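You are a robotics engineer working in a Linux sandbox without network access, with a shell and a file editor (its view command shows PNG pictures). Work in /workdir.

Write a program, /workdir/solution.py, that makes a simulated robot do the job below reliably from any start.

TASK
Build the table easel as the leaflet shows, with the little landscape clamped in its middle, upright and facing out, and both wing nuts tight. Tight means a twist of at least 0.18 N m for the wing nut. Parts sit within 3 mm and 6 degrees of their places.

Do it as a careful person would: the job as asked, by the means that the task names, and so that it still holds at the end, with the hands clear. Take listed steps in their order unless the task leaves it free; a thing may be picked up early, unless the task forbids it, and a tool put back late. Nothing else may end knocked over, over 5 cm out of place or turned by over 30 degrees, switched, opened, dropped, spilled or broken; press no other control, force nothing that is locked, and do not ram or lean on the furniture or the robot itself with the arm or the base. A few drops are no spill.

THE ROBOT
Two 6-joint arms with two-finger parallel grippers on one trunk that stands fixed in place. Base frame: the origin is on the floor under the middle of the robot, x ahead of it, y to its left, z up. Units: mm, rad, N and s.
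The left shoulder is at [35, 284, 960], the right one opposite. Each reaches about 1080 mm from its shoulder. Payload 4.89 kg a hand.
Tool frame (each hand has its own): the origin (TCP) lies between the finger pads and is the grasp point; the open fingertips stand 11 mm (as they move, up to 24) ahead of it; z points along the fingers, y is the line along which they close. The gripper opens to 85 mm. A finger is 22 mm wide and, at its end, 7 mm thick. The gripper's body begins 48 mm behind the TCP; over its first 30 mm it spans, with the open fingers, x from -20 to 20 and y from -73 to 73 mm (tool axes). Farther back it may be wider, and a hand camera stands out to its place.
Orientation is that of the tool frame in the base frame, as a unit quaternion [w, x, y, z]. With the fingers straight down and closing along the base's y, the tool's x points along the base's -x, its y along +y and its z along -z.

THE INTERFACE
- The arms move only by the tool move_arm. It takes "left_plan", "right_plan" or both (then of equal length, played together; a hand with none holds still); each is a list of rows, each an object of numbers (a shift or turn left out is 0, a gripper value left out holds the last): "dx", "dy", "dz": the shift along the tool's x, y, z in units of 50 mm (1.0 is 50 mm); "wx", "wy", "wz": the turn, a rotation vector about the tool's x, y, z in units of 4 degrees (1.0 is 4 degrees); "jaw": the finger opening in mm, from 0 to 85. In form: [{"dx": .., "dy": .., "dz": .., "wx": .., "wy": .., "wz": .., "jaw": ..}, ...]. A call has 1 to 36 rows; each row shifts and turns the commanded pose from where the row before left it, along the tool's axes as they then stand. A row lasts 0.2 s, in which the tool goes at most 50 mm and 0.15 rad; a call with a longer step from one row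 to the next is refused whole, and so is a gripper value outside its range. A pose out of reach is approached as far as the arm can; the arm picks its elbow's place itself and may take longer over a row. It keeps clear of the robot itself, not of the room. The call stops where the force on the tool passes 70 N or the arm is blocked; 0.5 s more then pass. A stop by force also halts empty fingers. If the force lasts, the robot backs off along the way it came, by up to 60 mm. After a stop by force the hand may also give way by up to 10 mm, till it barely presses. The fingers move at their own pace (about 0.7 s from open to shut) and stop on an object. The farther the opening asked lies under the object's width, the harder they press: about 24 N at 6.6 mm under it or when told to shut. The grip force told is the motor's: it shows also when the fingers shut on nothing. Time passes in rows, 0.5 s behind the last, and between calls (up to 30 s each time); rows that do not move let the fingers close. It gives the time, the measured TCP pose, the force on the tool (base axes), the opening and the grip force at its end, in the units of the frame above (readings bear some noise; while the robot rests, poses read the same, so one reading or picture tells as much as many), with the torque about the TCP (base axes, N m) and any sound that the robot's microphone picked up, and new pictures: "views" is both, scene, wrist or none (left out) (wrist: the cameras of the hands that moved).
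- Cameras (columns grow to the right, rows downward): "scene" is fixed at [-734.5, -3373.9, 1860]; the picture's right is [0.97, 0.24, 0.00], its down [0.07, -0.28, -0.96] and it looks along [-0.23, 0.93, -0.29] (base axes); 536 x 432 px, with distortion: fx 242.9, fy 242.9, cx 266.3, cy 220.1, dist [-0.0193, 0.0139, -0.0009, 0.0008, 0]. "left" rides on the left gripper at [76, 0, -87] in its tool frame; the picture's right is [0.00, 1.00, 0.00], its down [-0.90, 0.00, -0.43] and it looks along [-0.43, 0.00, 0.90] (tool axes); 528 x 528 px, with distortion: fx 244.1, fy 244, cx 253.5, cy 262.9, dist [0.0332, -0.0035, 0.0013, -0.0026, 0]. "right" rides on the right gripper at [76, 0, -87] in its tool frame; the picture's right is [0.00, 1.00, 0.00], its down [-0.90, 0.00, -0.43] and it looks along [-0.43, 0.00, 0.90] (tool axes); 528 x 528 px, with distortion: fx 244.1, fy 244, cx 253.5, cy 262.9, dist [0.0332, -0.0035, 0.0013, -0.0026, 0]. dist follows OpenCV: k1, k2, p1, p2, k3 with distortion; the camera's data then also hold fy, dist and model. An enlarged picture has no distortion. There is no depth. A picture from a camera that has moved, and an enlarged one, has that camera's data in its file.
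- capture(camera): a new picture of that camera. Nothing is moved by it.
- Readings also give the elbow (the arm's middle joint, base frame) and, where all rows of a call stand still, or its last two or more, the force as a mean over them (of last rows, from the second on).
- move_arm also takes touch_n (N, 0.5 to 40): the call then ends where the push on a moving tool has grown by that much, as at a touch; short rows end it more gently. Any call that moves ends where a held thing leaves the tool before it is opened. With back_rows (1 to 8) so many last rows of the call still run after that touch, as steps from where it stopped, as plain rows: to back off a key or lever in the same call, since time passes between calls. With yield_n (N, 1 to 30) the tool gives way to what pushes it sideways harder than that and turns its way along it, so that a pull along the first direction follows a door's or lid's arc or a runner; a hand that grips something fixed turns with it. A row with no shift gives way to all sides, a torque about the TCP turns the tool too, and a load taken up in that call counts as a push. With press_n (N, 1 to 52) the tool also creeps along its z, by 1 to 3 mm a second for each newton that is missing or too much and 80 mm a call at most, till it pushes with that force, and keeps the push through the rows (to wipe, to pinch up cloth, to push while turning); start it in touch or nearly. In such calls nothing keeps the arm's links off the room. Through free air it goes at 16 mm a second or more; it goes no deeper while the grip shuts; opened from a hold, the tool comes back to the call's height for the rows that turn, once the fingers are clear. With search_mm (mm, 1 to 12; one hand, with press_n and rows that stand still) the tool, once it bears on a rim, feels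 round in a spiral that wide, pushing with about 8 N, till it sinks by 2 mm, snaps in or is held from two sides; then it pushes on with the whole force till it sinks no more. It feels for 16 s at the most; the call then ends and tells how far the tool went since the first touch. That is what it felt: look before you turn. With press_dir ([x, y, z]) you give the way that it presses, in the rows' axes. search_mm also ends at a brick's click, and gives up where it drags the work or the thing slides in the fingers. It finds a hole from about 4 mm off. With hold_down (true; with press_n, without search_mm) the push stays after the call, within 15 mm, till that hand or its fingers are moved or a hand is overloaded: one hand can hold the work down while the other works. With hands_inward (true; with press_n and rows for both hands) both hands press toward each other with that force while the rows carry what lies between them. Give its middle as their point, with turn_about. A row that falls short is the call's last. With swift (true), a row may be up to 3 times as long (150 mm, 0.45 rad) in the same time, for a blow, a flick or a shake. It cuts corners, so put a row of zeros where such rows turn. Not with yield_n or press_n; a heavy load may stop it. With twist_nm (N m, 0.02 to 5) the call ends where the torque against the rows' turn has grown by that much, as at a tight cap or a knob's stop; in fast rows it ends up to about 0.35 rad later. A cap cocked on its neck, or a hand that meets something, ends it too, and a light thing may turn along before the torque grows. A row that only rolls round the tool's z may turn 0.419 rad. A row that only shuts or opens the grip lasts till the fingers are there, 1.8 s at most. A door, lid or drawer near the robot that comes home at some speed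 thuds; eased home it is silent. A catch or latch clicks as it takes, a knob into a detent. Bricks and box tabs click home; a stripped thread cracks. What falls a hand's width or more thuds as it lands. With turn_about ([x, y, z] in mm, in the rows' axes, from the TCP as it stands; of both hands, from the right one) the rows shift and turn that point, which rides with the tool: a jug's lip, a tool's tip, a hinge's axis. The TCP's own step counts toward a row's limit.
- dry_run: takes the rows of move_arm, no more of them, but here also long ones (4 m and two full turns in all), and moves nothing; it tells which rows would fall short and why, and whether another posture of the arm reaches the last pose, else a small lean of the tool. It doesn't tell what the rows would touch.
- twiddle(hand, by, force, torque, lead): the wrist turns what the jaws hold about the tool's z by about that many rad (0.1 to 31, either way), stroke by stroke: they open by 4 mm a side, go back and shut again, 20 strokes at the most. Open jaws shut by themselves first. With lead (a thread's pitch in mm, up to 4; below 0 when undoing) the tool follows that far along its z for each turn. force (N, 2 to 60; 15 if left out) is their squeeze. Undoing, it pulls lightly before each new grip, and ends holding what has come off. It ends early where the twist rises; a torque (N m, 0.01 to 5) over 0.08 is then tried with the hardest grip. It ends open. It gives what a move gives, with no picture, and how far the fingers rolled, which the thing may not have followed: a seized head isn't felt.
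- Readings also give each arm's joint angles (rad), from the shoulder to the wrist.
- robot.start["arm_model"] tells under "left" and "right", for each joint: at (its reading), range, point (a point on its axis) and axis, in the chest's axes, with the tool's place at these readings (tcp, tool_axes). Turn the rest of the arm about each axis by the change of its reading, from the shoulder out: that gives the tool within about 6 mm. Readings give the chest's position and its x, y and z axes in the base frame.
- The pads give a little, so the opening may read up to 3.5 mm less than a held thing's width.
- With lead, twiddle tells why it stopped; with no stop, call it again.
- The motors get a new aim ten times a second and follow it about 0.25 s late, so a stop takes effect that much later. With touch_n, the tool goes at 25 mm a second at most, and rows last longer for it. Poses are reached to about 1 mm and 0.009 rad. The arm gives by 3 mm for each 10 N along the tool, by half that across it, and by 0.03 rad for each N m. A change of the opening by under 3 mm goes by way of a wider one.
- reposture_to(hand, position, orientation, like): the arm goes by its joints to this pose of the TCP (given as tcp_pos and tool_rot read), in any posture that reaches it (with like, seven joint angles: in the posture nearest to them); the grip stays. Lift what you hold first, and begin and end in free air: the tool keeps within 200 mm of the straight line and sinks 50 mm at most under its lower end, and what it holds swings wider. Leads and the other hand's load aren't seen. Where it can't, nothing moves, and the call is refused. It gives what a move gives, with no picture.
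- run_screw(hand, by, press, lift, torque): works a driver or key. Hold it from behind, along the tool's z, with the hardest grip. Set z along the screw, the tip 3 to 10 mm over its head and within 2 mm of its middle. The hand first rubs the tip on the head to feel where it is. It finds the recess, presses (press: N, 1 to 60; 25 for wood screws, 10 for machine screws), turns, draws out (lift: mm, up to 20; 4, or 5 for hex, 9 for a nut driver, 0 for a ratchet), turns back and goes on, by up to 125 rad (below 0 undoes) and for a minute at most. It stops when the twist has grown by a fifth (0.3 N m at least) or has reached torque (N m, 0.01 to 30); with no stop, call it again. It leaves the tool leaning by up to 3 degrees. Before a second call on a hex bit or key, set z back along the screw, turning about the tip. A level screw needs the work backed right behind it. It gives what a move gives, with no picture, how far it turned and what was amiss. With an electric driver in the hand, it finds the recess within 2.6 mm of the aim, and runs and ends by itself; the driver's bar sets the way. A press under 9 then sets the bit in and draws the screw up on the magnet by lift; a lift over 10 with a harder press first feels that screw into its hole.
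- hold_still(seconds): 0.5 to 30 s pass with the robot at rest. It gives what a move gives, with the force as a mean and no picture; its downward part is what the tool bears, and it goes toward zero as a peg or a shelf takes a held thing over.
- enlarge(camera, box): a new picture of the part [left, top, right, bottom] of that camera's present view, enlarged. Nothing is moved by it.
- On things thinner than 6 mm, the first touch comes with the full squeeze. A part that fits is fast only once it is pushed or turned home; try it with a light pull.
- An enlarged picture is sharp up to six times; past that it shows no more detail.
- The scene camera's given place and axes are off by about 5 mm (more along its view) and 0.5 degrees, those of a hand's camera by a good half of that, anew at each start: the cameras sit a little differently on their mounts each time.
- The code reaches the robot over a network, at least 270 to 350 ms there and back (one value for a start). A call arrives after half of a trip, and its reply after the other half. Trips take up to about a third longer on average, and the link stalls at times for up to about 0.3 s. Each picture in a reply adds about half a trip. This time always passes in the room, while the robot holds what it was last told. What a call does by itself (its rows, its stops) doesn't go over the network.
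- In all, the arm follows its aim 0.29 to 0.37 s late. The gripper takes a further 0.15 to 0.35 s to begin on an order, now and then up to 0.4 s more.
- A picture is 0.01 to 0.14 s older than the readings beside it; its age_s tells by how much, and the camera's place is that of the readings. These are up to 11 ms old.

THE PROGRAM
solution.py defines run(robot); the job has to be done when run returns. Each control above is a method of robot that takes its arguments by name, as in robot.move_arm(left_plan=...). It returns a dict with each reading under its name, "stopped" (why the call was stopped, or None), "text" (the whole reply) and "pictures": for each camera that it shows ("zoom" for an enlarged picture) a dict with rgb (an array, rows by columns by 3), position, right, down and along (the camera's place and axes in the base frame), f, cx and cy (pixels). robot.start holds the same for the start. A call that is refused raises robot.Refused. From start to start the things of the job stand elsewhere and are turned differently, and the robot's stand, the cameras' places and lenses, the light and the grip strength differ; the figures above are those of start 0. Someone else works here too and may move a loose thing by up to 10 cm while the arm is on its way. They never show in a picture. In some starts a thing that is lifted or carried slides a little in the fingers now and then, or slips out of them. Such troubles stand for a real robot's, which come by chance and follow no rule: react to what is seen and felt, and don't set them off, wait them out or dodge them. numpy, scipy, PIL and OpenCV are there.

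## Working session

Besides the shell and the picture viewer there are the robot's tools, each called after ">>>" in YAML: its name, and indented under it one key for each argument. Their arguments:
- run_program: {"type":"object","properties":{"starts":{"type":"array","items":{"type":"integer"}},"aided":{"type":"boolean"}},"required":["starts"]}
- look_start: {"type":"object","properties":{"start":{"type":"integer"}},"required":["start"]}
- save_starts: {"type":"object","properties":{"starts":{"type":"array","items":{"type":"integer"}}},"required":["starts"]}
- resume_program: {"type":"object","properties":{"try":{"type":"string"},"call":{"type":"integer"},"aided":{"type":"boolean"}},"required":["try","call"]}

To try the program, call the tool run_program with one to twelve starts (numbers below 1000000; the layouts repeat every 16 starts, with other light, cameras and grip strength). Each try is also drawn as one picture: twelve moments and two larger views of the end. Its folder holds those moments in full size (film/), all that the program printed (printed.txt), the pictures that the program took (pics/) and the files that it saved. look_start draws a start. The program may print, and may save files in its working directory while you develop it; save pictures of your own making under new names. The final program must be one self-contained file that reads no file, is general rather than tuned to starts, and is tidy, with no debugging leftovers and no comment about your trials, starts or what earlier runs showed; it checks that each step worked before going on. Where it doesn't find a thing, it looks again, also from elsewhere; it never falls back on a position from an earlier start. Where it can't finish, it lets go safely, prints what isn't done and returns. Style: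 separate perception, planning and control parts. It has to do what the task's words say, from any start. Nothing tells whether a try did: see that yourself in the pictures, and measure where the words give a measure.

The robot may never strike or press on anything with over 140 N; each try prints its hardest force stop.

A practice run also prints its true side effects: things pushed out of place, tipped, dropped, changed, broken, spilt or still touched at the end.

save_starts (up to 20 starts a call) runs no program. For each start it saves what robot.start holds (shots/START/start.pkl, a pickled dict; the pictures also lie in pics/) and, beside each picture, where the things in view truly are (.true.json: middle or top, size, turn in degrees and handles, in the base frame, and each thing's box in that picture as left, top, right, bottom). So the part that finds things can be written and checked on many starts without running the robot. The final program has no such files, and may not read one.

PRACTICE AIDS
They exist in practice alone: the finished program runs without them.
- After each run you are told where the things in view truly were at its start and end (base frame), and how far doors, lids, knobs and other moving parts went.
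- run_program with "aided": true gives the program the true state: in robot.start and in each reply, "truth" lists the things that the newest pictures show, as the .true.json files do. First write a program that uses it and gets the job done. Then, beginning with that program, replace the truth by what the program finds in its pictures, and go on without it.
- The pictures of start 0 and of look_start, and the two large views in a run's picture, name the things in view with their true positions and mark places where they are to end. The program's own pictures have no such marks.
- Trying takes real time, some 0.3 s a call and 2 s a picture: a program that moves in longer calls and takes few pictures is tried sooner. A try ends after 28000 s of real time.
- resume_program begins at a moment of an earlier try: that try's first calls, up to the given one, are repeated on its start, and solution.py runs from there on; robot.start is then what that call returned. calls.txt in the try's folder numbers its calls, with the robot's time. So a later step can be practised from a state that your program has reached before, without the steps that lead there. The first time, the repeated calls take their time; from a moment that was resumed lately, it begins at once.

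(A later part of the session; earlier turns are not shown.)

```bash
cd /workdir && cat src/f_grips.py
```

```text
# ======================================================================================
# Planning, part 2: grips, and which hand takes a part where.
# ======================================================================================

Grip = collections.namedtuple("Grip", "pose width opening cost mounts")
Carry = collections.namedtuple("Carry", "cost planner grip goal seat")
Flip = collections.namedtuple("Flip", "rest grips release")

STANDOFF = 45.0    # how far back along its fingers a hand stands before and after a grip
LIFT = 40.0        # how far a part is lifted straight up before it is carried

# How high over its seat each part must be to be clear of the easel, and from where it leaves that in view.
ENTRY = {"upright": BASE_TOP - MORTISE_FLOOR, "ledge": STUD_Z - LEDGE_Z, "canvas": LEDGE_TOP - GROOVE_FLOOR,
         "clamp": STUD_Z - SEATS["clamp"][0][2, 3], "rail": STUD_Z - RAIL_Z, "nut": STUD_Z - RAIL_Z - RAIL_TOP}
VIEWPOINT = {"ledge": (0, -60, 14), "canvas": (0, -28, 12), "clamp": (0, -42, 14), "rail": (0, -24, 14), "nut": (0, 0, 36)}
SLIDERS = ("ledge", "clamp")    # the parts that go down over the uprights' shoulders
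STROKE = 300       # degrees through which a hand must be free to roll over a nut


def grips_from_above(frame, width, plays, offsets, tilts, cost=0.0, best_tilt=0, flips=(0, 180), mounts=True):
    """Grips that close along the frame's y, with the fingertips down to the frame's origin."""
    grips = []
    for flip, tilt, offset, play in itertools.product(flips, tilts, offsets, plays):
        height = 6 * math.cos(tilt * DEG) + 10 * abs(math.sin(tilt * DEG))
        pose = (frame @ shift(offset, 0, height) @ turn("z", flip) @ POINTING_DOWN @ turn("y", tilt)
                @ shift(z=6 - fingertip_reach(width)))
        price = cost + abs(tilt - best_tilt) / 12 + abs(offset) / 15 + (plays[0] - play) / 10
        grips.append(Grip(pose, width, width + play, price, mounts))
    return grips


def upright_grips():
    """Slanted grips on a lying upright, with the camera toward its foot; the steepest near its top."""
    frame = shift(0, -5, 88) @ turn("x", -90) @ turn("z", 90)
    return (grips_from_above(frame, 20, (16, 8), (0, -25, -50), (45, 35, 25, 52), best_tilt=45, flips=(0,))
            + grips_from_above(frame, 20, (16, 8), (-94,), (58, 65), -3.0, best_tilt=45, flips=(0,)))


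def nut_grips():
    """Grips on a nut's hub, roughly along its wings, and on the tips of its wings."""
    hub, tips = shift(z=1.8), shift(z=7) @ turn("z", 90)
    return (grips_from_above(hub, HUB, (16, 10), (0,), (0,))
            + grips_from_above(hub, HUB, (16, 10), (0,), (-12, 12, -25, 25), mounts=False)
            + grips_from_above(tips, WINGSPAN, (14,), (0,), (0, -12, 12, -25, 25), 2.0, mounts=False))


GRIPS = {
    "upright": upright_grips(),
    "ledge": grips_from_above(shift(0, sum(LIP) / 2, GROOVE_FLOOR + 2), LIP[1] - LIP[0], (5.5,), (0, -5, 5), (0,))
    + grips_from_above(shift(z=5), 53, (14, 8), (0, -25, 25), (0, -20, 20, -40, 40), mounts=False),
    "canvas": grips_from_above(shift(z=CANVAS_TOP - 26), 16, (16,), (0, -20, 20, -40, 40), (0, -15, 15, -30, 30, -45, 45)),
    "clamp": grips_from_above(shift(z=5), 53, (14, 8), (0, -12, 12), (0, -12, 12, -30, 30)),
    "rail": grips_from_above(shift(z=2), 24, (16, 8), (0, -12, 12), (0, -15, 15, -30, 30)),
    "nut": nut_grips(),
}


def grabs(kind, rest):
    """Any grips on a part that lies low on the table. They serve only to bring it out of a tight place."""
    grips = []
    for yaw in range(0, 180, 30):
        lying = turn("z", yaw) @ rest
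        length, width, height = np.ptp(apply(lying, SHAPES[kind].corners), axis=0)
        if max(width, height) < 60:
            offsets = (0,) if kind == "nut" else length * np.array([-0.38, -0.13, 0.13, 0.38])
            grips += grips_from_above(inv(lying) @ shift(z=1.8), width, (8,), offsets, (0, -25, 25, -50, 50), 5.0, mounts=False)
    return grips


def presses(rest):
    """Ways to set the edge of the shut fingertips on a nut's hub or on a wing, so as to drag it."""
    corners, grips = apply(rest, SHAPES["nut"].corners), []
    for cost, spot in zip((0, 1, 1), apply(rest, [(0, 0, 5.5), (13, 0, 12), (-13, 0, 12)])):
        top = corners[np.linalg.norm((corners - spot)[:, :2], axis=1) < 8, 2].max()
        for yaw, tilt, flip in itertools.product(range(0, 360, 30), (15, 30, 45, 58), (0, 180)):
            pose = (shift(*spot[:2], top) @ turn("z", yaw) @ POINTING_DOWN @ turn("y", tilt)
                    @ shift(-8, 0, -fingertip_reach(0)) @ turn("z", flip))
            grips.append(Grip(inv(rest) @ pose, 0.0, 0.0, 8 + cost + tilt / 30, False))
    return grips


def leaning_grips(frame, width, offsets, slants):
    """Grips with the hand leaning toward the frame's -x, and its camera on either side."""
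    return [grip for flip, sign in ((0, 1), (180, -1)) for grip in
            grips_from_above(frame, width, (9,), offsets, sign * np.array(slants), flips=(flip,), mounts=False)]


def nut_flips():
    """A toppled nut is pinched at its wing tips, and let go on its side or so that it falls onto its foot."""
    flips = []
    for rest, tilt in itertools.product(TOPPLED["nut"], (15, 28, 90)):
        release = resting("nut", turn("x", tilt - lean(rest)) @ rest)
        frame = inv(rest) @ shift(0, apply(rest, (0, 0, 14.5))[1], 0.3) @ turn("z", 90)
        grips = leaning_grips(frame, WINGSPAN - 1, (3,), (0, 12, 24, 35, 48, 60))
        if tilt < lean(rest) - 10:
            flips.append(Flip(rest, [grip for grip in grips if pose_slant(release @ grip.pose) < 66], raised(release, 2)))
    return flips


def bar_flips(kind):
    """A toppled bar is stood on its end, and from there laid down the right way up."""
    flips = []
    for rest, yaw in itertools.product(RESTS[kind] + TOPPLED[kind][:-2], (0, 180)):
        lying = turn("z", yaw) @ rest
        on_end = resting(kind, turn("y", 90) @ lying)
        width = np.ptp(apply(lying, SHAPES[kind].corners)[:, 1])
        grips = leaning_grips(inv(lying) @ shift(z=3), width, (-20, -45), (30, 40, 50, 60))
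        flips.append(Flip(on_end, grips, lying) if rest is RESTS[kind][0] else Flip(lying, grips, on_end))
    return flips


FLIPS = {"nut": nut_flips(), **{kind: bar_flips(kind) for kind in ("ledge", "clamp", "rail")}}


def flips_from(kind, pose):
    """The ways to turn a part on from this pose; none if it is the right way up."""
    return [flip for flip in FLIPS.get(kind, ()) if nearest_rest(kind, flip.rest) is nearest_rest(kind, pose)]


def corner_first(side, tilt, inset, depth):
    """An upright over its mortise, tilted (1 is the most) toward a side and away from the hand.

    The lowest corner of its foot lies by the inset within the mortise's walls, and by the depth under its rim.
    """
    return (shift(side * (10 - inset), inset - 7, ENTRY["upright"] - depth)
            @ turn("x", 11 * tilt) @ turn("y", 8 * tilt * side) @ shift(-10 * side, 7, 0))


def entry_stages(kind, seat):
    """A part's poses relative to its seat: where it is looked at, where it hovers, and on until it has entered.

    An upright fits too closely to be aimed. One corner dips in as far as it goes and slides against the walls,
    and there the upright straightens.
    """
    if kind == "upright":
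        stages = ((1, 3.5, -14), (1, 3.5, -2), (1, 3.5, 2.0),
                  (1, -1.7, 3.2), (0.45, -1.7, 4.0), (0.17, -1.3, 6.5), (0, -0.7, 12))
        return [corner_first(np.sign(seat[0, 3] * seat[0, 0]), *stage) for stage in stages]
    depth = STUD_TIP - SHOULDER + 11 if kind in SLIDERS else 6
    return [raised(shift(*VIEWPOINT[kind]), ENTRY[kind]), shift(z=ENTRY[kind] + 5), shift(z=ENTRY[kind] - depth)]


def turned_seats(kind, seat):
    """The poses of a part that come to the same thing in its seat."""
    yaws = {"upright": (0, 180), "rail": (0, 180), "nut": range(0, 360, 30)}.get(kind, (0,))
    return [seat @ turn("z", yaw) for yaw in yaws]


class Chooser:
    """Weighs the ways in which the hands could bring a part to its seat."""

    def __init__(self, scene, planners):
        self.scene, self.planners = scene, planners

    def path_cost(self, planner, poses, opening, ignore, load=None):
        """The cost of straight moves through these tool poses: less for more room and an easier posture."""
        path = through(poses, 9.0, 4.0)
        joints = planner.arm.trace(path)
        if len(joints) < len(path):
            return math.inf
        room = planner.clearance(joints, opening, load, ignore + ["table"], other_aside=True).min()
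        if room < 2.0 or planner.lowest(joints, opening) < self.scene.table - 0.5:
            return math.inf
        slack = np.minimum(joints - planner.arm.limits[:, 0], planner.arm.limits[:, 1] - joints).min()
        return 4 * ramp(room, 14.0, 2.0) ** 2 + 3 * ramp(slack, 0.25, 0.0)

    def pick_cost(self, planner, thing, pose, grip):
        """The cost of taking the thing up from a pose, or of setting it down there."""
        tool = pose @ grip.pose
        if planner.arm.solve(tool) is None or pose_slant(tool) > 67 or abs(tool[2, 1]) > 0.1:
            return math.inf
        ignore = [thing, self.scene.holder] if thing is self.scene.canvas else [thing]
        cost = self.path_cost(planner, [tool @ shift(z=-STANDOFF), tool], grip.opening, ignore)
        if cost < math.inf:
            cost += self.path_cost(planner, [tool, raised(tool, LIFT)], grip.width, ignore) / 3
        return cost + grip.cost

    def mount_cost(self, planner, thing, seat, grip):
        """The cost of bringing the thing down into its seat and of letting go there."""
        goal = self.scene.base.pose @ seat
        tool = goal @ grip.pose
        if not grip.mounts or planner.arm.solve(tool) is None:
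            return math.inf
        stages = entry_stages(thing.kind, seat)
        poses = [goal @ stage @ grip.pose for stage in stages[:2] + stages[-1:]] + [tool]
        if thing.kind == "nut":
            stroke = poses[:1] + [tool @ turn("z", angle) for angle in np.linspace(0, STROKE, 4)]
            return self.path_cost(planner, stroke, 60.0, [thing] + self.scene.easel())
        cost = self.path_cost(planner, poses, grip.width, [thing])
        if cost < math.inf:
            cost += self.retreat(planner, thing, tool, grip.opening)[0] / 2
        return cost

    def retreat(self, planner, thing, tool, opening):
        """The cost and the end of an open hand's way off a thing: back along its fingers, or else straight up."""
        back, up = tool @ shift(z=-STANDOFF), raised(tool, STANDOFF)
        cost = self.path_cost(planner, [tool, back], opening, [thing])
        return (cost, back) if cost < math.inf else (self.path_cost(planner, [tool, up], opening, [thing]) + 2, up)

    def hand_cost(self, planner):
        return 0.0 if planner.hand.calibrated else 3.0

    def mountings(self, thing, seat, holds=None):
        """For each (planner, grip) pair that can mount the thing, its cheapest way."""
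        ways = []
        for planner, grip in holds or itertools.product(self.planners, GRIPS[thing.kind]):
            cost, turned = min(((self.mount_cost(planner, thing, turned, grip), turned)
                                for turned in turned_seats(thing.kind, seat)), key=first)
            if cost < math.inf:
                ways.append(Carry(cost + self.hand_cost(planner), planner, grip, None, turned))
        return ways

    def best_pick(self, thing, pose, ways, bound=math.inf):
        """The cheapest of these ways for a thing at a pose, if one costs less than the bound. Or None."""
        best = None
        for way in sorted(ways, key=lambda way: way.cost + way.grip.cost):
            if way.cost + way.grip.cost >= bound:
                break
            cost = way.cost + self.pick_cost(way.planner, thing, pose, way.grip)
            if cost < bound:
                best, bound = way._replace(cost=cost), cost
        return best

    def free_places(self, thing, rest, count):
        """Poses on the table that leave room around the thing, as unlike each other as can be."""
        scene, points = self.scene, shape_spheres(thing.shape)[::2]
        turns = np.array([turn("z", yaw) @ rest for yaw in range(0, 360, 10)])
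        places = np.vstack([shift(*spot) @ turns for spot in scene.spots(thing)])
        places = places[scene.supports(thing, places)]
        rooms = np.concatenate([scene.gaps(carried(some, points), [thing, "table"]).min(axis=1)
                                for some in np.array_split(places, 1 + len(places) // 500)])
        places, rooms = places[rooms > 14], np.minimum(rooms[rooms > 14], 45)
        marks = carried(places, np.c_[np.eye(3) * 120, np.zeros(3)]).reshape(-1, 12)
        chosen, apart = [], np.full(len(places), 1e4)
        while len(chosen) < min(count, len(places)):
            chosen.append(np.argmax(apart * rooms))
            apart = np.minimum(apart, np.linalg.norm(marks - marks[chosen[-1]], axis=1))
        return list(places[chosen])

    def relay(self, thing, ways, picks, release):
        """A move of the thing, by one of the picks, to a free place from where one of the ways leads on. Or None."""
        drops = [pick._replace(cost=pick.cost - pick.grip.cost) for pick in picks]
        best = None
        for place in self.free_places(thing, release, 70) if picks else ():
            risk = max(self.scene.overhang(apply(place, thing.shape.corners)).max(), 0) / 8
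            bound = best.cost - risk if best else math.inf
            onward = self.best_pick(thing, settled(thing.kind, place, self.scene.table), ways, bound - picks[0].cost)
            way = onward and self.best_pick(thing, place, drops, bound - onward.cost)
            if way:
                best = way._replace(cost=way.cost + onward.cost + risk, goal=place)
        return best

    def picks(self, thing, grips):
        """The cheapest few ways to take a thing up."""
        picks = [Carry(self.pick_cost(planner, thing, thing.pose, grip) + self.hand_cost(planner), planner, grip, None, None)
                 for planner, grip in itertools.product(self.planners, grips)]
        return sorted((pick for pick in picks if pick.cost < math.inf), key=first)[:8]

    def righting(self, thing, ways):
        """The cheapest carry that turns a toppled thing the right way up, or halfway there. Or None."""
        carries = [self.relay(thing, self.sequels(thing.kind, flip.release, ways), self.picks(thing, flip.grips), flip.release)
                   for flip in flips_from(thing.kind, thing.pose)]
        return min(filter(None, carries), key=first, default=None)

    def sequels(self, kind, release, ways):
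        """What can follow when a part is let go so: a flip, or else these ways into a seat or a move on the table."""
        flips = flips_from(kind, release)
        grips = [grip for flip in flips for grip in flip.grips] or GRIPS[kind]
        return [Carry(8.0, planner, grip, None, None) for planner in self.planners for grip in grips] + ([] if flips else ways)

    def choose(self, thing, ways):
        """The next carry of a thing, or None."""
        carry = self.righting(thing, ways) if flips_from(thing.kind, thing.pose) else self.forwarding(thing, ways)
        carry = carry or self.relay(thing, self.sequels(thing.kind, thing.rest, ways),
                                    self.picks(thing, grabs(thing.kind, thing.rest)), thing.rest)
        return self.dragging(thing) if carry is None and thing.kind == "nut" else carry

    def dragging(self, nut):
        """The cheapest way to drag a nut that cannot be gripped to where it has more room. Or None."""
        scene, picks, drags = self.scene, self.picks(nut, presses(nut.rest)), []
        for bearing, distance in itertools.product(range(0, 360, 30), (50, 100)):
            goal = shift(*apply(turn("z", bearing), (distance, 0, 0))) @ nut.pose
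            path = np.array(between(nut.pose, goal, 5.0, 180))
            rooms = scene.gaps(carried(path, shape_spheres(nut.shape)), [nut, "table"]).min(axis=1)
            if rooms.min() < min(rooms[0], 3.0) - 1.0 or scene.overhang(goal[:3, 3]) > -10:
                continue
            cramped = 8 * ramp(rooms[-1], 90, 0) + sum(8 * ramp(math.dist(spot, goal[:3, 3]), 50, 0) for spot in scene.shunned)
            for pick in picks:
                cost = self.path_cost(pick.planner, [nut.pose @ pick.grip.pose, goal @ pick.grip.pose], 0.0, [nut])
                drags.append(pick._replace(cost=pick.cost + cost + cramped, goal=goal))
        return min((drag for drag in drags if drag.cost < math.inf), key=first, default=None)

    def forwarding(self, thing, ways):
        """The cheapest carry of a thing: into a seat by one of these ways, or else to a better place. Or None."""
        direct = self.best_pick(thing, thing.pose, ways)
        if ways and (direct is None or direct.cost > min(way.cost + way.grip.cost for way in ways) + 8):
            relay = self.relay(thing, ways, self.picks(thing, GRIPS[thing.kind]), thing.rest)
            if relay and (direct is None or relay.cost + 4 < direct.cost):
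                return relay
        return direct

    def next_carry(self, kind):
        """Which loose part of a kind to take next and how, so that all of them get mounted most easily."""
        loose = [thing for thing in self.scene.of_kind(kind) if thing.seat is None]
        ways = [self.mountings(loose[0], seat) for seat in self.scene.open_seats(kind)]
        plans = [[(thing, self.choose(thing, way)) for thing, way in zip(order, ways)]
                 for order in itertools.permutations(loose)]

        def cost(step):
            return 100.0 if step[1] is None else step[1].cost + 4 * (step[1].seat is None)

        return min(min(plans, key=lambda plan: sum(map(cost, plan))), key=cost)

    def onward(self, planner, may_mount):
        """Where to take the thing that a hand holds: into a seat, or else onto the table. Or None."""
        thing, grip = planner.hand.load, planner.hand.hold
        seats = self.scene.open_seats(thing.kind)
        ways = [way for seat in seats if may_mount for way in self.mountings(thing, seat, [(planner, grip)])]
        if ways:
            return min(ways, key=first)
        ways = [way for seat in seats for way in self.mountings(thing, seat)]
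        relay = self.relay(thing, ways, [Carry(0.0, planner, grip, None, None)], thing.rest)
        drops = (Carry(self.pick_cost(planner, thing, place, grip), planner, grip, place, None)
                 for place in self.free_places(thing, thing.rest, 150))
        return relay or next((drop for drop in drops if drop.cost < math.inf), None)
```

```bash
cd /workdir && cat src/g_control.py src/h_looking.py
```

```text
# ======================================================================================
# Control, part 1: one hand's moves, grip and camera.
# ======================================================================================

class Trouble(Exception):
    """A step did not work out."""


class NoWay(Trouble):
    """An arm has no clear way to where it is wanted."""


class Slipped(Trouble):
    """A part has slipped out of the fingers."""


class Askew(Trouble):
    """A part is no longer held as it was gripped."""


class Hand:
    """One arm with its gripper and camera, and its latest readings."""

    def __init__(self, robot, side):
        self.robot, self.side = robot, side
        start = robot.start
        model = start["arm_model"][side]
        self.arm = Kinematics(model, np.array(start["chest position"]))
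        self.take_readings(start)
        self.aim, self.doubt = self.tool, 0.0
        self.mount = Mount(pose_from_axes(model["tool_axes"], self.tool[:3, 3]), start["pictures"][side])
        self.calibrated = False
        self.load = self.hold = None    # the part in the hand, and the grip on it as it now is

    @property
    def held(self):
        """The load's pose in the tool frame."""
        return inv(self.hold.pose)

    def take_readings(self, reply):
        def reading(name):
            return np.array(reply[f"{self.side}_{name}"], float)

        w, x, y, z = reading("tool_rot")
        self.tool = shift(*reading("tcp_pos"))
        self.tool[:3, :3] = Rotation.from_quat([x, y, z, w]).as_matrix()
        self.joints = np.delete(reading("joint angles"), 2)
        self.opening = float(reading("finger_gap"))
        self.force = reading("mean force" if f"{self.side}_mean force" in reply else "ft_force")
        self.torque = reading("ft_torque")
        self.stopped = reply["stopped"]

    def follow(self, poses, jaw=None, **options):
        """Take the tool through the poses, one row each. Returns whether it got to the end."""
        for start in range(0, len(poses), 36):
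            path = [self.aim] + poses[start:start + 36]
            steps = np.array([pose_twist(inv(a) @ b) for a, b in zip(path, path[1:])])
            rows = [dict(zip(("dx", "dy", "dz", "wx", "wy", "wz"), row))
                    for row in (steps / np.repeat([50, 4 * DEG], 3)).round(6).tolist()]
            if jaw is not None and start == 0:
                rows[0]["jaw"] = float(jaw)
            self.take_readings(self.robot.move_arm(**{f"{self.side}_plan": rows}, **options))
            self.update_aim(path, np.abs(steps[:, :3]).sum() + 200 * np.abs(steps[:, 3:]).sum())
            if self.load:
                self.check_hold()
            if self.stopped:
                return False
        return True

    def check_hold(self):
        if self.opening < 1.5 or self.stopped_by("left the tool"):
            raise Slipped(f"the {self.load.kind} slipped out of the fingers")
        if abs(self.opening - self.hold.width) > 4.0:
            self.hold = self.hold._replace(width=self.opening, mounts=False)
            raise Askew(f"the {self.load.kind} turned in the fingers")

    def update_aim(self, path, length):
        """Keep track of the commanded pose. Each move lands a little off it, so weigh the readings in."""
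        if not self.stopped and gap_between(path[-1], self.tool)[0] > 7 + 0.4 * np.linalg.norm(self.force):
            self.stopped = "short of its aim"
        if self.stopped and self.stopped_by("as was asked"):
            fine = [pose for a, b in zip(path, path[1:]) for pose in between(a, b, 0.25, 0.1)]
            self.aim = min(fine, key=lambda pose: np.dot(gap_between(pose, self.tool), (1, 2)))
            self.doubt += 0.5
        elif self.stopped:
            self.aim, self.doubt = self.tool, 4.0
        elif length > 1e-3:
            self.aim = path[-1]
            self.doubt += 0.03 + (length / 200) ** 2
            if np.linalg.norm(self.force) < 3.0:
                gain = self.doubt / (self.doubt + 1)
                self.aim = self.aim @ twist_pose(gain * pose_twist(inv(self.aim) @ self.tool))
                self.doubt = gain

    def stopped_by(self, words):
        return words in (self.stopped or "")

    def line(self, goal, step=30.0, angle=6.0, **options):
        """A straight move, by at most a step (mm) and an angle (degrees) in each row."""
        return self.follow(between(self.aim, goal, step, angle)[1:], **options)

    def travel(self, joints, step, jaw=None):
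        """Follow a route of joint angles, starting and ending softly."""
        poses = self.arm.forward(joints)[0]
        steps = np.array([gap_between(a, b) for a, b in zip(poses, poses[1:])]) / (step, step / 6)
        rows = np.r_[0, np.cumsum(steps.max(axis=1) + 1e-6)]
        count = math.ceil(rows[-1]) + 2
        pace = np.minimum(1.0, np.minimum(np.arange(count) + 1, count - np.arange(count)) / 2.0)
        marks = np.cumsum(pace) / pace.sum() * rows[-1]
        even = np.stack([np.interp(marks, rows, angles) for angles in joints.T], axis=1)
        return self.follow(list(self.arm.forward(even)[0]), jaw)

    def feel(self, goal, force, step):
        """Move straight toward the goal until the push grows by the force. Returns how far it is still off."""
        way = unit(goal[:3, 3] - self.tool[:3, 3])
        self.line(goal, step, touch_n=force)
        return float((goal[:3, 3] - self.tool[:3, 3]) @ way)

    def wipe(self, way, force):
        """Bear down with a force on what is under the fingers, and move along this level vector."""
        path = between(self.aim, shift(*way) @ self.aim, 5.0, 180)
        self.follow(path[:1] * 4 + path, press_n=force, press_dir=(-self.aim[2, :3]).tolist())
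        self.aim, self.doubt = self.tool, 4.0

    def grip(self, opening):
        self.follow([self.aim], jaw=opening)
        return self.opening

    def rest(self, seconds=0.6):
        """Stand still and take the mean force."""
        self.take_readings(self.robot.hold_still(seconds=seconds))
        return self.force

    def picture(self):
        return self.view(self.robot.capture(camera=self.side)["pictures"][self.side])

    def close_up(self, points, border=8.0):
        """An enlarged picture that holds these points (base frame), with a border (mm) around them."""
        local = apply(inv(self.tool @ self.mount.camera), points)
        pixels = project(self.mount.lens, local)
        size = np.array(self.mount.lens["rgb"].shape[1::-1]) - 1.0
        border *= self.mount.lens["f"] / max(np.median(local[:, 2]), 50.0)
        low, high = np.clip(pixels.min(axis=0) - border, 0, size), np.clip(pixels.max(axis=0) + border, 0, size)
        half = np.clip((high - low).max(), size.min() / 5, size.min()) / 2
        middle = np.clip((low + high) / 2, half, size - half)
        box = np.rint(np.r_[middle - half, middle + half]).astype(int).tolist()
        return self.view(self.robot.enlarge(camera=self.side, box=box)["pictures"]["zoom"])

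    def view(self, picture):
        """A picture as a view. It also tells where the tool has come to rest."""
        view = View(picture, self.mount, self.opening)
        self.tool = view.tool
        return view


class Rig:
    """Both arms in the scene. One works at a time, while the other is parked."""

    def __init__(self, robot):
        hands = [Hand(robot, side) for side in ("left", "right")]
        self.centre = np.mean([hand.tool[:3, 3] for hand in hands], axis=0)
        nearest = min(np.linalg.norm((self.centre - hand.arm.foot)[:2]) for hand in hands)
        self.scene = Scene(self.centre[2] - 25, nearest + 330)
        self.planners = [Planner(hand, other, self.scene) for hand, other in (hands, hands[::-1])]
        self.parked = []

    def surveyor(self):
        """The planner of the arm that is nearer to the work."""
        return min(self.planners, key=lambda planner: np.linalg.norm(planner.arm.foot - self.centre))

    def park(self, planner):
        if planner not in self.parked:
            self.follow_route(planner, planner.arm.tool(planner.PARKED))
            self.parked.append(planner)

    def go(self, planner, goal, jaw=None):
        """Take a hand to a tool pose through free air."""
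        self.park(next(other for other in self.planners if other is not planner))
        self.parked = [other for other in self.parked if other is not planner]
        self.follow_route(planner, goal, jaw)

    def follow_route(self, planner, goal, jaw=None):
        hand = planner.hand
        load = hand.load and (hand.load.shape, hand.held)
        route = planner.route(goal, round(max(hand.opening, jaw or 0)), load)
        if route is None:
            raise NoWay(f"the {hand.side} arm finds no clear way")
        if hand.travel(route, 28.0 if load else 36.0, jaw):
            return
        if not hand.stopped_by("left the tool"):
            trouble = NoWay(f"the {hand.side} arm was {hand.stopped}")
            planner.bumps = np.vstack([planner.bumps, hand.joints])
            reached = np.argmin([planner.travel(joints) for joints in route])
            hand.travel(np.vstack([hand.joints, route[reached::-1][:20]]), 20.0)
            raise trouble
        self.follow_route(planner, goal, jaw)


# ======================================================================================
# Control, part 2: taking the cameras to where they can find and follow things.
# ======================================================================================

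# How far each part may sit off in its seat: shifts (mm) and turns (degrees) along its axes.
PLAY = {"upright": ((0.25, 0.25, 0.3), (0.5, 0.6, 0.7)), "ledge": ((0.6, 0.6, 0.4), (0.5, 0.3, 0.4)),
        "canvas": ((2.0, 0.7, 0.4), (1.0, 0.3, 0.5)), "clamp": ((0.6, 0.6, 0.4), (0.5, 0.3, 0.4)),
        "rail": ((1.0, 1.0, 0.4), (0.4, 0.3, 0.8)), "nut": ((0.5, 0.5, 1.0), (1.0, 1.0, 4.0))}


class Looker:
    """Keeps the scene true to the table."""

    def __init__(self, rig):
        self.rig, self.scene = rig, rig.scene
        self.vouched = None    # a thing that shows poorly from close by, but that a search found in its place

    def visit(self, planner, options, take):
        """Go to each (tool pose, joint angles) option, the nearest next, and take pictures there."""
        options, views = list(options), []
        while options:
            pose, _ = options.pop(int(np.argmin([planner.travel(joints) for _, joints in options])))
            try:
                self.rig.go(planner, pose)
            except NoWay as trouble:
                print(trouble)
                continue
            views.append(take())
        return views

    def ring(self, planner, centre):
        """Wide views outward from over a point of the table, four ways."""
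        options = []
        for bearing in range(0, 360, 90):
            for radius in (300, 220, 140):
                target = centre + apply(turn("z", bearing), (radius, 0, 0))
                poses = planner.view_poses(target, (470,), (20,), (bearing + 180, bearing + 160, bearing + 200))
                if poses:
                    options.append(poses[0])
                    break
        return self.visit(planner, options, planner.hand.picture)

    def measure_table(self, planner):
        """Two views side by side, and the level on which they agree."""
        hand, target = planner.hand, self.rig.centre - 280 * UP
        options = planner.view_poses(target, (470, 520), (20,))
        if not options:
            raise Trouble("there is no place to see the table from")
        pose, _ = min(options, key=lambda option: planner.travel(option[1]))
        inward = unit((planner.arm.foot - pose[:3, 3]) * (1, 1, 0))
        views = []
        for spot in (pose, shift(*(110 * np.cross(UP, inward) + 15 * inward)) @ pose):
            self.rig.go(planner, spot, 85.0)
            views.append(hand.picture())
        return views, table_height(views, target)

    def find_base(self, views, centre):
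        """The base, and with it the table's true height, which may lie a little off the centre's."""
        scene, base, best = self.scene, self.scene.base, (0.0, None)
        for offset in (-6, -20, 8, -34):
            scene.table = centre[2] + offset
            for _, pose in scene.candidates(base, views, centre, 400)[:2]:
                pose = fit_pose(base.shape, pose, views, sliding(base.shape, pose, 3, 1, 6))
                best = max(best, (scene.likeness(base, pose, views), pose), key=first)
            if best[0] > 0.6:
                break
        if best[0] < 0.35:
            raise Trouble("the base is not to be seen")
        base.pose = best[1]
        scene.table = base.pose[2, 3]

    def look_around_base(self, planner):
        """Wide and close views of the base from five places, as unlike as the arm can reach."""
        hand, base = planner.hand, self.scene.base
        options = planner.view_poses(base.middle, (400, 480, 560), (10, 35, 52))

        def novelty(option):
            pose = option[0]
            return min(gap_between(pose, other)[1] + 1.5 * lean(inv(pose) @ other) for other, _ in chosen) \
                - 0.05 * np.linalg.norm(pose[:3, 3] - base.middle)

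        chosen = sorted(options, key=lambda option: planner.travel(option[1]))[:1]
        while len(chosen) < min(5, len(options)):
            chosen.append(max(options, key=novelty))
        views = self.visit(planner, chosen, lambda: (hand.picture(), hand.close_up(base.corners, 20)))
        if len(views) < 2:
            raise Trouble(f"the {hand.side} hand cannot see the base")
        return zip(*views)

    def calibrate(self, planner):
        """Look at the base from several sides and correct the camera's mount. Returns the wide views."""
        scene, base, mount = self.scene, self.scene.base, planner.hand.mount
        for _ in range(3):
            wide, close = self.look_around_base(planner)
            blockers = scene.blockers(base)
            pose = fit_pose(base.shape, base.pose, wide, sliding(base.shape, base.pose, 10, 2, 12), blockers)
            pose = calibrate(mount, base.shape, pose, close, sliding(base.shape, pose, 5, 2, 5), blockers)
            if agreement(base.shape, pose, close, blockers) > 0.6:
                scene.move_easel(pose)
                mount.table_colour = table_colour(wide, pose[:3, 3], pose[2, 3])
                planner.hand.calibrated = True
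                return list(wide)
            mount.correction = np.eye(4)
            self.find_easel(wide)
        raise Trouble(f"the {planner.hand.side} hand's views of the base do not agree")

    def survey(self):
        """Find the table and all things on it."""
        scene, planner = self.scene, self.rig.surveyor()
        views, level = self.measure_table(planner)
        centre = np.r_[self.rig.centre[:2], level]
        scene.headroom = level + SHAPES["leaflet"].high[2] + 10
        views += self.ring(planner, centre)
        self.find_base(views, centre)
        views += self.calibrate(planner)
        scene.table = scene.base.pose[2, 3]
        lost = scene.find([thing for thing in scene.things if thing is not scene.holder], views, centre, 560)
        if lost:
            views += self.sweep(planner)
            scene.find(lost, views, scene.base.middle, 560)
        for thing in scene.leaflet, scene.canvas:
            if thing.pose is None:
                raise Trouble(f"the {thing.kind} is not to be seen")
        scene.map_clutter(views)
        scene.mark_ground()

    def check_loose(self, planner, thing):
        """Fit a thing on the table anew from close by, or else search for it. Returns whether it was in its place."""
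        scene, views = self.scene, [planner.hand.close_up(thing.corners)]
        freedom = sliding(thing.shape, thing.pose, 3.0, 8.0 if thing.kind == "nut" else 2.0, 0.5)
        pose = fit_pose(thing.shape, thing.pose, views, freedom, scene.blockers(thing))
        vouched, self.vouched = self.vouched, None
        moved = np.linalg.norm(apply(pose, thing.shape.corners) - thing.corners, axis=1).mean()
        if scene.likeness(thing, pose, views) > (0.36 if moved < 6 else scene.LIKE):
            scene.put(thing, pose)
        elif thing is not vouched:
            middle = thing.middle
            self.relocate(planner, thing, middle)
            self.vouched = thing if np.linalg.norm(thing.middle - middle) < 5 else None
            return False
        return True

    def look_over(self, planner, centre, count, take=None):
        """Views of a point of the table, wide unless told otherwise, from a few places as unlike as the arm can reach."""
        options = planner.view_poses(centre, (340, 430, 520), (10, 30, 45))
        chosen = sorted(options, key=lambda option: planner.travel(option[1]))[:1]

        def novelty(option):
            eye = (option[0] @ planner.hand.mount.camera)[:3, 3]
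            apart = min(np.linalg.norm(eye - (other @ planner.hand.mount.camera)[:3, 3]) for other, _ in chosen)
            return min(apart, 220) - 0.4 * np.linalg.norm(eye - centre) - 30 * planner.travel(option[1])

        while len(chosen) < min(count, len(options)):
            chosen.append(max(options, key=novelty))
        return self.visit(planner, chosen, take or planner.hand.picture)

    def sweep(self, planner):
        """Wide views of the whole table, from around the base."""
        return self.look_over(planner, self.scene.base.middle, 3) + self.ring(planner, self.scene.base.middle)

    def relocate(self, planner, thing, near):
        """Find a thing that is not where it was: near that point first, then all over the table."""
        scene, centre = self.scene, np.r_[near[:2], self.scene.table]
        thing.pose = None
        views = self.look_over(planner, centre, 2)
        if self.is_seated(thing, views) or self.examine(planner, thing, views, centre, 240):
            return
        views += self.sweep(planner)
        if not self.is_seated(thing, views) and not self.examine(planner, thing, views, scene.base.middle, 560):
            raise Trouble(f"the {thing.kind} is lost")

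    def examine(self, planner, thing, views, centre, radius):
        """Go through the places where the views may show a lost thing, from close by if in doubt.

        Returns whether the thing was found.
        """
        scene = self.scene
        for likeness, pose in scene.suspects(thing, views, centre, radius)[:3]:
            if 0.3 < likeness < 0.76 or likeness > 0.3 and flips_from(thing.kind, pose):
                corners = apply(pose, thing.shape.corners)
                middle, size = corners.mean(axis=0), np.ptp(corners, axis=0).max()
                close = self.look_over(planner, middle, 2, functools.partial(planner.hand.close_up, corners, 25.0))
                likeness, pose = (close and scene.suspects(thing, close, middle, 25 + size * 0.6) or [(0.0, None)])[0]
            if likeness > scene.LIKE:
                scene.put(thing, pose)
                return True
        return False

    def is_seated(self, thing, views):
        """Whether a lost part has dropped into its seat; if so, that is noted."""
        scene = self.scene
        for seat in scene.open_seats(thing.kind) if thing.kind != "nut" else ():
            pose = fit_pose(thing.shape, scene.base.pose @ seat, views, freedom_in(np.eye(4), (1.5,) * 3, (1,) * 3),
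                            scene.blockers())
            if scene.likeness(thing, pose, views) > scene.LIKE:
                thing.pose, thing.seat = pose, seat
                return True
        return False

    def find_easel(self, views):
        """Find the base, which is not where it was."""
        scene, parts = self.scene, self.scene.easel()
        poses = [part.pose for part in parts]
        for part in parts:
            part.pose = None
        found = scene.candidates(scene.base, views, poses[0][:3, 3], 240)
        for part, pose in zip(parts, poses):
            part.pose = pose
        if not found or found[0][0] < 0.4:
            raise Trouble("the base is lost")
        scene.move_easel(max((found[0][1], found[0][1] @ turn("z", 180)), key=lambda pose: pose[:3, 0] @ poses[0][:3, 0]))

    def relocate_easel(self, planner):
        views = self.look_over(planner, self.scene.base.middle, 3)
        if self.fit_easel(planner.hand, views, ()) < 0.55:
            self.find_easel(views)

    def fit_load(self, hand, views):
        """Fit the held part anew, from farther off if it has slid. Returns how well it agrees with the views."""
        shape, guess = hand.load.shape, views[-1].tool @ hand.held
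        turns = {"ledge": (1.0, 1.5, 0.3), "nut": (0.5, 1.5, 4.0)}.get(hand.load.kind, (0.1, 1.5, 0.1))
        best, score, strained = guess, -1.0, False
        for loose in (1.0, 3.0, 7.0):
            freedom = freedom_in(inv(hand.held), (1.5 * loose, 0.7, 1.2 * loose), np.multiply(turns, (1, loose, 1)))
            pose = fit_pose(shape, guess, views, freedom)
            share = agreement(shape, pose, views)
            if share > score + (-0.03 if strained else 0.1):
                best, score = pose, share
            strained = gap_between(guess, best)[0] > 2 * loose
            if score > 0.8 and not strained:
                break
        hand.hold = hand.hold._replace(pose=inv(best) @ views[-1].tool)
        return score

    def fit_easel(self, hand, views, kinds):
        """Fit the base anew, and then the mounted parts of these kinds. Returns how well the easel agrees."""
        scene, base = self.scene, self.scene.base
        load = [(hand.load.shape, hand.tool @ hand.held)] if hand.load else []
        blockers = scene.blockers(base) + load
        pose, score = base.pose, -1.0
        for loose in (1.0, 4.0):
            fitted = fit_pose(base.shape, base.pose, views, sliding(base.shape, base.pose, loose, loose / 2, 0.3), blockers)
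            share = agreement(base.shape, fitted, views, blockers, credit=3.0)
            if share > score + 0.08:
                pose, score = fitted, share
            if score > 0.85:
                break
        scene.move_easel(pose)
        for part in scene.easel():
            if part.kind in kinds:
                blockers = scene.blockers(part) + load
                guess = base.pose @ part.seat if part.kind == "upright" else part.pose
                part.pose = fit_pose(part.shape, guess, views, freedom_in(np.eye(4), *PLAY[part.kind]), blockers)
                score = max(score, agreement(part.shape, part.pose, views, blockers) - 0.2)
        return score

    def fit_stud(self, hand, seat, views):
        """A nut's seat, moved from the middle of the rail's hole to where the stud stands in it."""
        freedom = freedom_in(np.eye(4), (1.0, 1.0, 0.2), ())
        pose = fit_pose(SHAPES["stud"], seat, views, freedom, [(hand.load.shape, hand.tool @ hand.held)])
        return raised(pose, seat[2, 3] - pose[2, 3])

    def fit_mounted(self, hand, part):
        """Fit a part that was just mounted. Returns its shift from its seat, or None if it is not to be seen there."""
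        views, scene = [hand.picture()], self.scene
        self.fit_easel(hand, views, ())
        blockers, guess, score = scene.blockers(part), part.pose, -1.0
        for loose in (1.0, 3.0, 9.0):
            shifts, turns = PLAY[part.kind]
            shifts = np.multiply(shifts, (min(loose, 4.0), 1, loose))
            pose = fit_pose(part.shape, guess, views, freedom_in(np.eye(4), shifts, turns), blockers)
            share = agreement(part.shape, pose, views, blockers)
            if share > score + 0.1:
                part.pose, score = pose, share
        return (inv(scene.base.pose) @ part.pose - part.seat)[:3, 3] if score > 0.3 else None
```

```bash
cd /workdir && cat src/i_nuts.py src/j_job.py
```

```text
# ======================================================================================
# Control, part 3: turning a wing nut onto its stud.
# ======================================================================================

class Wrench:
    """A hand that points straight down over a stud and turns the nut on it by the hub."""

    OPEN = 54.0        # mm, for the fingers to pass round the wings
    CLEAR = 4.0        # mm from the fingertips down to the nut's foot
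    CAUGHT = 5.5       # mm from the nut's foot down to the rail, once the thread has caught
    PRESS = 3.0        # mm by which the hand bears down, so that the easel does not turn along
    RUNNING, TIGHT, ENOUGH = 0.12, 0.24, 0.36    # N m, with room over the 0.18 asked for the noise of the readings

    def __init__(self, hand, seat):
        self.hand, self.seat = hand, seat
        self.axis = seat @ hand.hold.pose    # the tool's pose at the start of its roll, were the nut down
        self.angle, self.height = 0.0, self.CAUGHT

    def roll(self, angle, height, step, jaw=None, **options):
        """Roll to an angle, clockwise from above, and to a height over the axis. Returns whether it got there."""
        hand, centre = self.hand, raised(self.axis, height)
        offset = pose_twist(inv(centre @ turn("z", self.angle)) @ hand.aim)
        poses = [centre @ turn("z", self.angle + (angle - self.angle) * k) @ twist_pose(offset * (1 - k))
                 for k in np.linspace(0, 1, max(1, math.ceil(abs(angle - self.angle) / step)) + 1)]
        done = hand.follow(poses if jaw else poses[1:], jaw, **options)
        midway = (self.angle + angle) / 2
        self.angle = angle if done else midway + (heading(inv(self.axis) @ hand.aim) - midway + 180) % 360 - 180
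        return done

    def tap(self):
        """Come down on the stud. Returns the tool's height at the touch."""
        self.hand.line(raised(self.axis, ENTRY["nut"] + 4))
        self.hand.feel(raised(self.axis, ENTRY["nut"] - 6), 2.0, 1.0)
        return self.hand.tool[2, 3]

    def seek(self, tip):
        """Tap around in a spiral. Returns whether the nut came down lower than it does on the stud's tip."""
        centre = self.axis
        for k in range(1, 13):
            self.hand.line(raised(self.hand.aim, 3.0))
            self.axis = centre @ shift(*apply(turn("z", 137.5 * k), (0.8 * math.sqrt(k), 0, 0)))
            if tip - 3.3 < self.tap() < tip - 0.8:
                return True
        return False

    def catch(self):
        """Start the nut on its thread, feeling around for the stud if need be. Returns whether it has caught."""
        slack = self.hand.rest(1.0)[2]
        tip = self.tap()
        return self.start(slack) or self.seek(tip) and self.start(slack)

    def start(self, slack):
        """Turn the nut on the stud. Returns whether it then holds against a light pull."""
        hand = self.hand
        self.roll(STROKE, hand.tool[2, 3] - self.axis[2, 3] - 2.0, 15.0)
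        self.roll(STROKE, hand.tool[2, 3] - self.axis[2, 3] + 3.0, 15.0)
        if slack - hand.rest(1.0)[2] > 2.0:
            self.roll(STROKE, self.CAUGHT, 15.0)
            return True
        self.roll(STROKE, ENTRY["nut"] + 5, 20.0)
        self.roll(0, ENTRY["nut"] + 5, 20.0)
        return False

    def make_room(self):
        """Near the end of the wrist's roll, go back by half a turn and grip anew."""
        if self.angle > STROKE - 40:
            self.roll(self.angle - 180, self.height, 22.5, self.OPEN)
            if not HUB - 3.5 < self.hand.grip(0.0) < HUB + 8:
                raise Trouble("the nut is not on its stud")

    def run_down(self):
        """Turn on to the end of the roll, slowly near the rail. Returns whether the twist rose on the way."""
        self.make_room()
        start, near = self.angle, self.height < 1.2
        done = self.roll(STROKE, max(self.height - THREAD_PITCH / 2, 0), 8.0 if near else 20.0, twist_nm=0.2)
        self.height = max(self.height - THREAD_PITCH * (self.angle - start) / 360, 0)
        return not done

    def draw_tight(self):
        """Turn on in small steps while the twist grows. Returns the twist at the end."""
        twists = [0.0]
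        for _ in range(8):
            self.make_room()
            self.roll(self.angle + 5, self.height - self.PRESS, 2.5)
            twists.append(self.hand.torque[2])
            if twists[-1] < self.RUNNING or len(twists) > 2 and twists[-1] > self.ENOUGH:
                break
        return np.mean(twists[-2:])

    def tighten(self):
        """Run a nut that has caught down its stud, and draw it tight."""
        self.axis[:3, 3] = self.seat[:3, 3] + (self.CLEAR + fingertip_reach(HUB)) * UP
        if not any(self.run_down() and self.draw_tight() > self.TIGHT for _ in range(26)):
            raise Trouble("the nut does not get tight")


# ======================================================================================
# Control, part 4: the steps of the job.
# ======================================================================================

ORDER = ("upright", "ledge", "canvas", "clamp", "rail", "nut")
BEARS_ON = {"upright": (), "ledge": ("upright",), "canvas": ("ledge",), "clamp": ("upright", "canvas"),
            "rail": ("upright", "clamp"), "nut": ("rail",)}
NUDGES = ((0, 0), (0, 0), (0, -1), (1, 0), (0, 1), (-1, 0))    # mm along the seat's x and y, try after try


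class Builder:
    """Takes the parts up and mounts them, in the leaflet's order."""

    ROUNDS = 14      # carries allowed for one part
    SETBACKS = 5     # and how many of them may go wrong

    def __init__(self, robot):
        self.rig = Rig(robot)
        self.scene = self.rig.scene
        self.looker = Looker(self.rig)
        self.chooser = Chooser(self.scene, self.rig.planners)
        self.faults = []

    def holder(self):
        """The planner of the hand that holds a part, or None."""
        return next((planner for planner in self.rig.planners if planner.hand.load), None)

    def approach(self, thing, carry):
        """Bring the open hand to stand before the thing. Returns whether it still lies as was planned for."""
        planner, grip = carry.planner, carry.grip
        self.rig.go(planner, thing.pose @ grip.pose @ shift(z=-STANDOFF), grip.opening)
        return (self.looker.check_loose(planner, thing)
                and self.chooser.pick_cost(planner, thing, thing.pose, grip) < math.inf)

    def grasp(self, thing, hand, grip):
        """Close the hand on the thing before which it stands."""
        tool, before = thing.pose @ grip.pose, hand.aim
        hand.line(between(before, tool, 9.0, 180)[1])
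        least = HUB / 2 if thing.kind == "nut" and not grip.mounts else grip.width - 4.5
        if hand.feel(tool, 5.0, 4.0) > 4.0 or not least < hand.grip(0.0) < grip.width + 2.0:
            hand.grip(grip.opening)
            hand.line(before, 8.0)
            raise Trouble(f"the fingers missed the {thing.kind}")
        along = (inv(hand.tool) @ thing.pose - inv(grip.pose))[:3, 3]
        hand.load, hand.hold = thing, grip._replace(pose=grip.pose @ shift(-along[0], 0, -along[2]), width=hand.opening)
        thing.pose = thing.seat = None
        self.scene.holder_empty |= thing is self.scene.canvas

    def drag(self, thing, carry):
        """Set the shut fingertips on the thing before which they stand, and draw it along the table."""
        hand, tool = carry.planner.hand, thing.pose @ carry.grip.pose
        self.scene.shunned.append(thing.middle)
        if hand.feel(raised(tool, 3), 3.0, 4.0) < 5.0:
            hand.feel(raised(tool, -6), 2.0, 1.0)
            hand.wipe((carry.goal - thing.pose)[:3, 3], 5.0)
        hand.line(raised(hand.aim @ shift(z=-STANDOFF), 5), 8.0)
        self.looker.relocate(carry.planner, thing, carry.goal[:3, 3])

    def release(self, planner):
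        """Open the hand and take it off its part."""
        hand, thing = planner.hand, planner.hand.load
        thing.pose, hand.load = hand.tool @ hand.held, None
        hand.grip(hand.hold.opening)
        hand.line(self.chooser.retreat(planner, thing, hand.aim, hand.hold.opening)[1], 8.0)

    def fetch(self, kind):
        """Take up the next part of a kind. Returns what to do with it, or None if things lie otherwise by now."""
        for thing in self.scene.of_kind(kind):
            if thing.pose is None:
                self.looker.relocate(self.rig.surveyor(), thing, self.scene.base.middle)
                return None
        thing, carry = self.chooser.next_carry(kind)
        if carry is None:
            self.looker.relocate(self.rig.surveyor(), thing, thing.middle)
            raise Trouble(f"no hand can get at the {kind}")
        hand = carry.planner.hand
        if not hand.calibrated:
            self.looker.calibrate(carry.planner)
        if not self.approach(thing, carry):
            return None
        if not carry.grip.opening:
            return self.drag(thing, carry)
        self.grasp(thing, hand, carry.grip)
        hand.line(raised(hand.aim, LIFT), 8.0)
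        return carry

    def set_down(self, carry):
        """Put the held part on the table."""
        planner, hand = carry.planner, carry.planner.hand
        thing, hold = hand.load, hand.hold
        self.rig.go(planner, raised(carry.goal, LIFT) @ hold.pose)
        if self.looker.fit_load(hand, [hand.picture()]) < 0.5:
            hand.hold = hold
        if hand.feel(raised(carry.goal, 5) @ hand.hold.pose, 3.0, 5.0) > 2.5:
            self.scene.shunned.append(carry.goal[:3, 3])
            hand.line(raised(carry.goal, LIFT) @ hand.hold.pose, 8.0)
            raise Trouble(f"something lies where the {thing.kind} was to be put")
        hand.feel(raised(carry.goal, -8) @ hand.hold.pose, 2.5, 1.0)
        self.release(planner)
        self.scene.put(thing, settled(thing.kind, carry.goal, self.scene.table))
        self.looker.check_loose(planner, thing)

    def sight(self, planner, seat):
        """Look at the held part and at where it is to go. Returns the pose that it should end in."""
        hand, kind = planner.hand, planner.hand.load.kind
        entry = raised(self.scene.base.pose @ seat, ENTRY[kind])
        corners = hand.load.shape.corners[hand.load.shape.corners[:, 2] < 31]
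        points = np.vstack([apply(hand.tool @ hand.held, corners), apply(entry, corners)])
        views = [hand.picture(), hand.close_up(points, 25.0)]
        if self.looker.fit_load(hand, views) < 0.4 and kind != "canvas":
            raise Askew(f"the {kind} does not sit in the fingers as it should")
        if self.looker.fit_easel(hand, views, BEARS_ON[kind]) < 0.4:
            self.looker.relocate_easel(planner)
            raise Trouble("the easel was not where it had been")
        goal = self.scene.seat_pose(kind, seat, views[0].eye)
        return self.looker.fit_stud(hand, goal, views[1:]) if kind == "nut" else goal

    def enter(self, hand, tools):
        """Feel the held part through these tool poses, from the first on. Returns whether it went in."""
        if hand.load.kind != "upright":
            return hand.follow(through(tools, 1.1, 2.0)[1:], touch_n=3.0) and hand.force[2] < 3
        deeper = 4.0 - hand.feel(raised(tools[1], -4.0), 2.0, 0.7)
        tools = [hand.aim] + [raised(tool, -deeper) for tool in tools[2:]]
        return hand.follow(through(tools, 2.5, 2.0), touch_n=10.0) and hand.force[2] < 3

    def lower(self, hand, goal):
        """Take a part that has entered down to its seat. Returns whether it got there."""
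        for nudge in NUDGES:
            tool = goal @ shift(*nudge) @ hand.hold.pose
            if hand.tool[2, 3] > tool[2, 3] + 7:
                hand.feel(raised(tool, 4), 8.0, 3.0)
            if hand.tool[2, 3] < tool[2, 3] + 7:
                hand.feel(raised(tool, -5), 5.0, 1.0)
            height = hand.tool[2, 3] - tool[2, 3]
            if height < 2.8:
                return True
            self.looker.fit_load(hand, [hand.picture()])
            hand.line(raised(goal, (hand.tool @ hand.held)[2, 3] - goal[2, 3] + 3) @ hand.hold.pose, 3.0, 2.0)
        return False

    def withdraw(self, hand, goal):
        """Draw a part straight up off the easel. Returns False, with the part pushed back, if the easel clings to it."""
        tool = goal @ hand.hold.pose
        depth = ENTRY[hand.load.kind] + tool[2, 3] - hand.tool[2, 3]
        clear = raised(hand.aim, max(depth, 0) + 5)
        if depth < 5:
            hand.line(clear, 5.0)
            return True
        if hand.feel(clear, 4.0, 3.0) < 3 and hand.rest()[2] > -3.0:
            return True
        hand.feel(raised(tool, -5), 12.0, 2.0)
        return False

    def insert(self, carry):
        """Bring the held part into its seat, or else back to where it is clear of the easel."""
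        planner, hand, seat = carry.planner, carry.planner.hand, carry.seat
        kind = hand.load.kind
        stages = entry_stages(kind, seat)
        self.rig.go(planner, self.scene.base.pose @ seat @ stages[0] @ hand.hold.pose)
        for nudge in NUDGES:
            goal = self.sight(planner, seat)
            tools = [goal @ shift(*nudge) @ stage @ hand.hold.pose for stage in stages]
            hand.line(tools[1], 10.0)
            if kind == "nut":
                wrench = Wrench(hand, goal @ shift(*nudge))
                if wrench.catch():
                    return self.fasten(hand, wrench, seat)
            elif (self.enter(hand, tools[1:]) and (self.lower(hand, goal) or kind in SLIDERS)
                  or not self.withdraw(hand, goal)):
                return self.leave(planner, goal, seat)
            hand.line(tools[0], 6.0, 3.0)
        raise Trouble(f"the {kind} does not go in")

    def leave(self, planner, goal, seat):
        """Let go of a part in its seat and see how it sits there; grip it again and put it right if need be."""
        hand, part, grip = planner.hand, planner.hand.load, planner.hand.hold
        for tries_left in (2, 1, 0):
            self.release(planner)
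            part.pose, part.seat = goal, seat
            off = self.looker.fit_mounted(hand, part)
            if off is None:
                part.seat = None
                return self.looker.relocate(planner, part, goal[:3, 3])
            if off[2] < 2.0 and (part.kind != "canvas" or abs(off[0]) < 1.5):
                return None
            if not tries_left:
                return self.faults.append(f"the {part.kind} does not sit quite in its place")
            goal = self.scene.seat_pose(part.kind, seat, goal[:3, 3])
            self.grasp(part, hand, grip)
            if part.kind == "canvas":
                hand.line(raised(hand.aim, 3.0))
                hand.line(raised(goal, max(off[2], 0) + 3.0) @ hand.hold.pose, 3.0)
            self.lower(hand, goal)

    def fasten(self, hand, wrench, seat):
        """Tighten a nut that has caught, and take the hand off it."""
        nut, hand.load = hand.load, None
        try:
            wrench.tighten()
        finally:
            hand.grip(wrench.OPEN)
            hand.line(raised(hand.aim, STANDOFF), 8.0)
        nut.pose, nut.seat = wrench.seat @ turn("z", -wrench.angle), seat
        if wrench.height > 3.0:
            self.faults.append("a nut has jammed above the rail")

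    def recover(self, planner):
        """Find the part that has slipped out of a hand."""
        hand = planner.hand
        thing, hand.load = hand.load, None
        hand.grip(hand.hold.opening)
        self.looker.relocate(planner, thing, (hand.tool @ hand.held)[:3, 3])

    def advance(self, kind, may_mount):
        """One carry of a part of this kind: into a seat, or to a better place on the table."""
        try:
            carry = self.chooser.onward(self.holder(), may_mount) if self.holder() else self.fetch(kind)
            if carry and carry.seat is None:
                self.set_down(carry)
            elif carry:
                self.insert(carry)
        except Slipped as trouble:
            print(trouble)
            self.recover(self.holder())

    def mount(self, kind):
        """Bring one more part of a kind into a free seat."""
        open_seats, setbacks, may_mount = len(self.scene.open_seats(kind)), 0, True
        for _ in range(self.ROUNDS):
            try:
                self.advance(kind, may_mount)
            except Trouble as trouble:
                print(trouble)
                setbacks += 1
                may_mount = setbacks % 2 == 1 and not isinstance(trouble, Askew)
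            if len(self.scene.open_seats(kind)) < open_seats:
                return
            if setbacks > self.SETBACKS:
                break
        raise Trouble(f"the {kind} could not be mounted")

    def build(self):
        self.looker.survey()
        self.scene.face_from_leaflet()
        for kind in ORDER:
            while self.scene.open_seats(kind):
                self.mount(kind)

    def stand_down(self):
        """Put down what is still held, and take the hands away."""
        if self.holder():
            self.advance(self.holder().hand.load.kind, False)
        for planner in self.rig.planners:
            self.rig.park(planner)


def run(robot):
    builder = Builder(robot)
    for step in builder.build, builder.stand_down:
        try:
            step()
        except (Trouble, robot.Refused) as trouble:
            print(trouble)
    faults = builder.faults + [f"{kind} not mounted" for kind in ORDER for _ in builder.scene.open_seats(kind)]
    print("Not done: " + "; ".join(faults) if faults else "The easel is built.")
```

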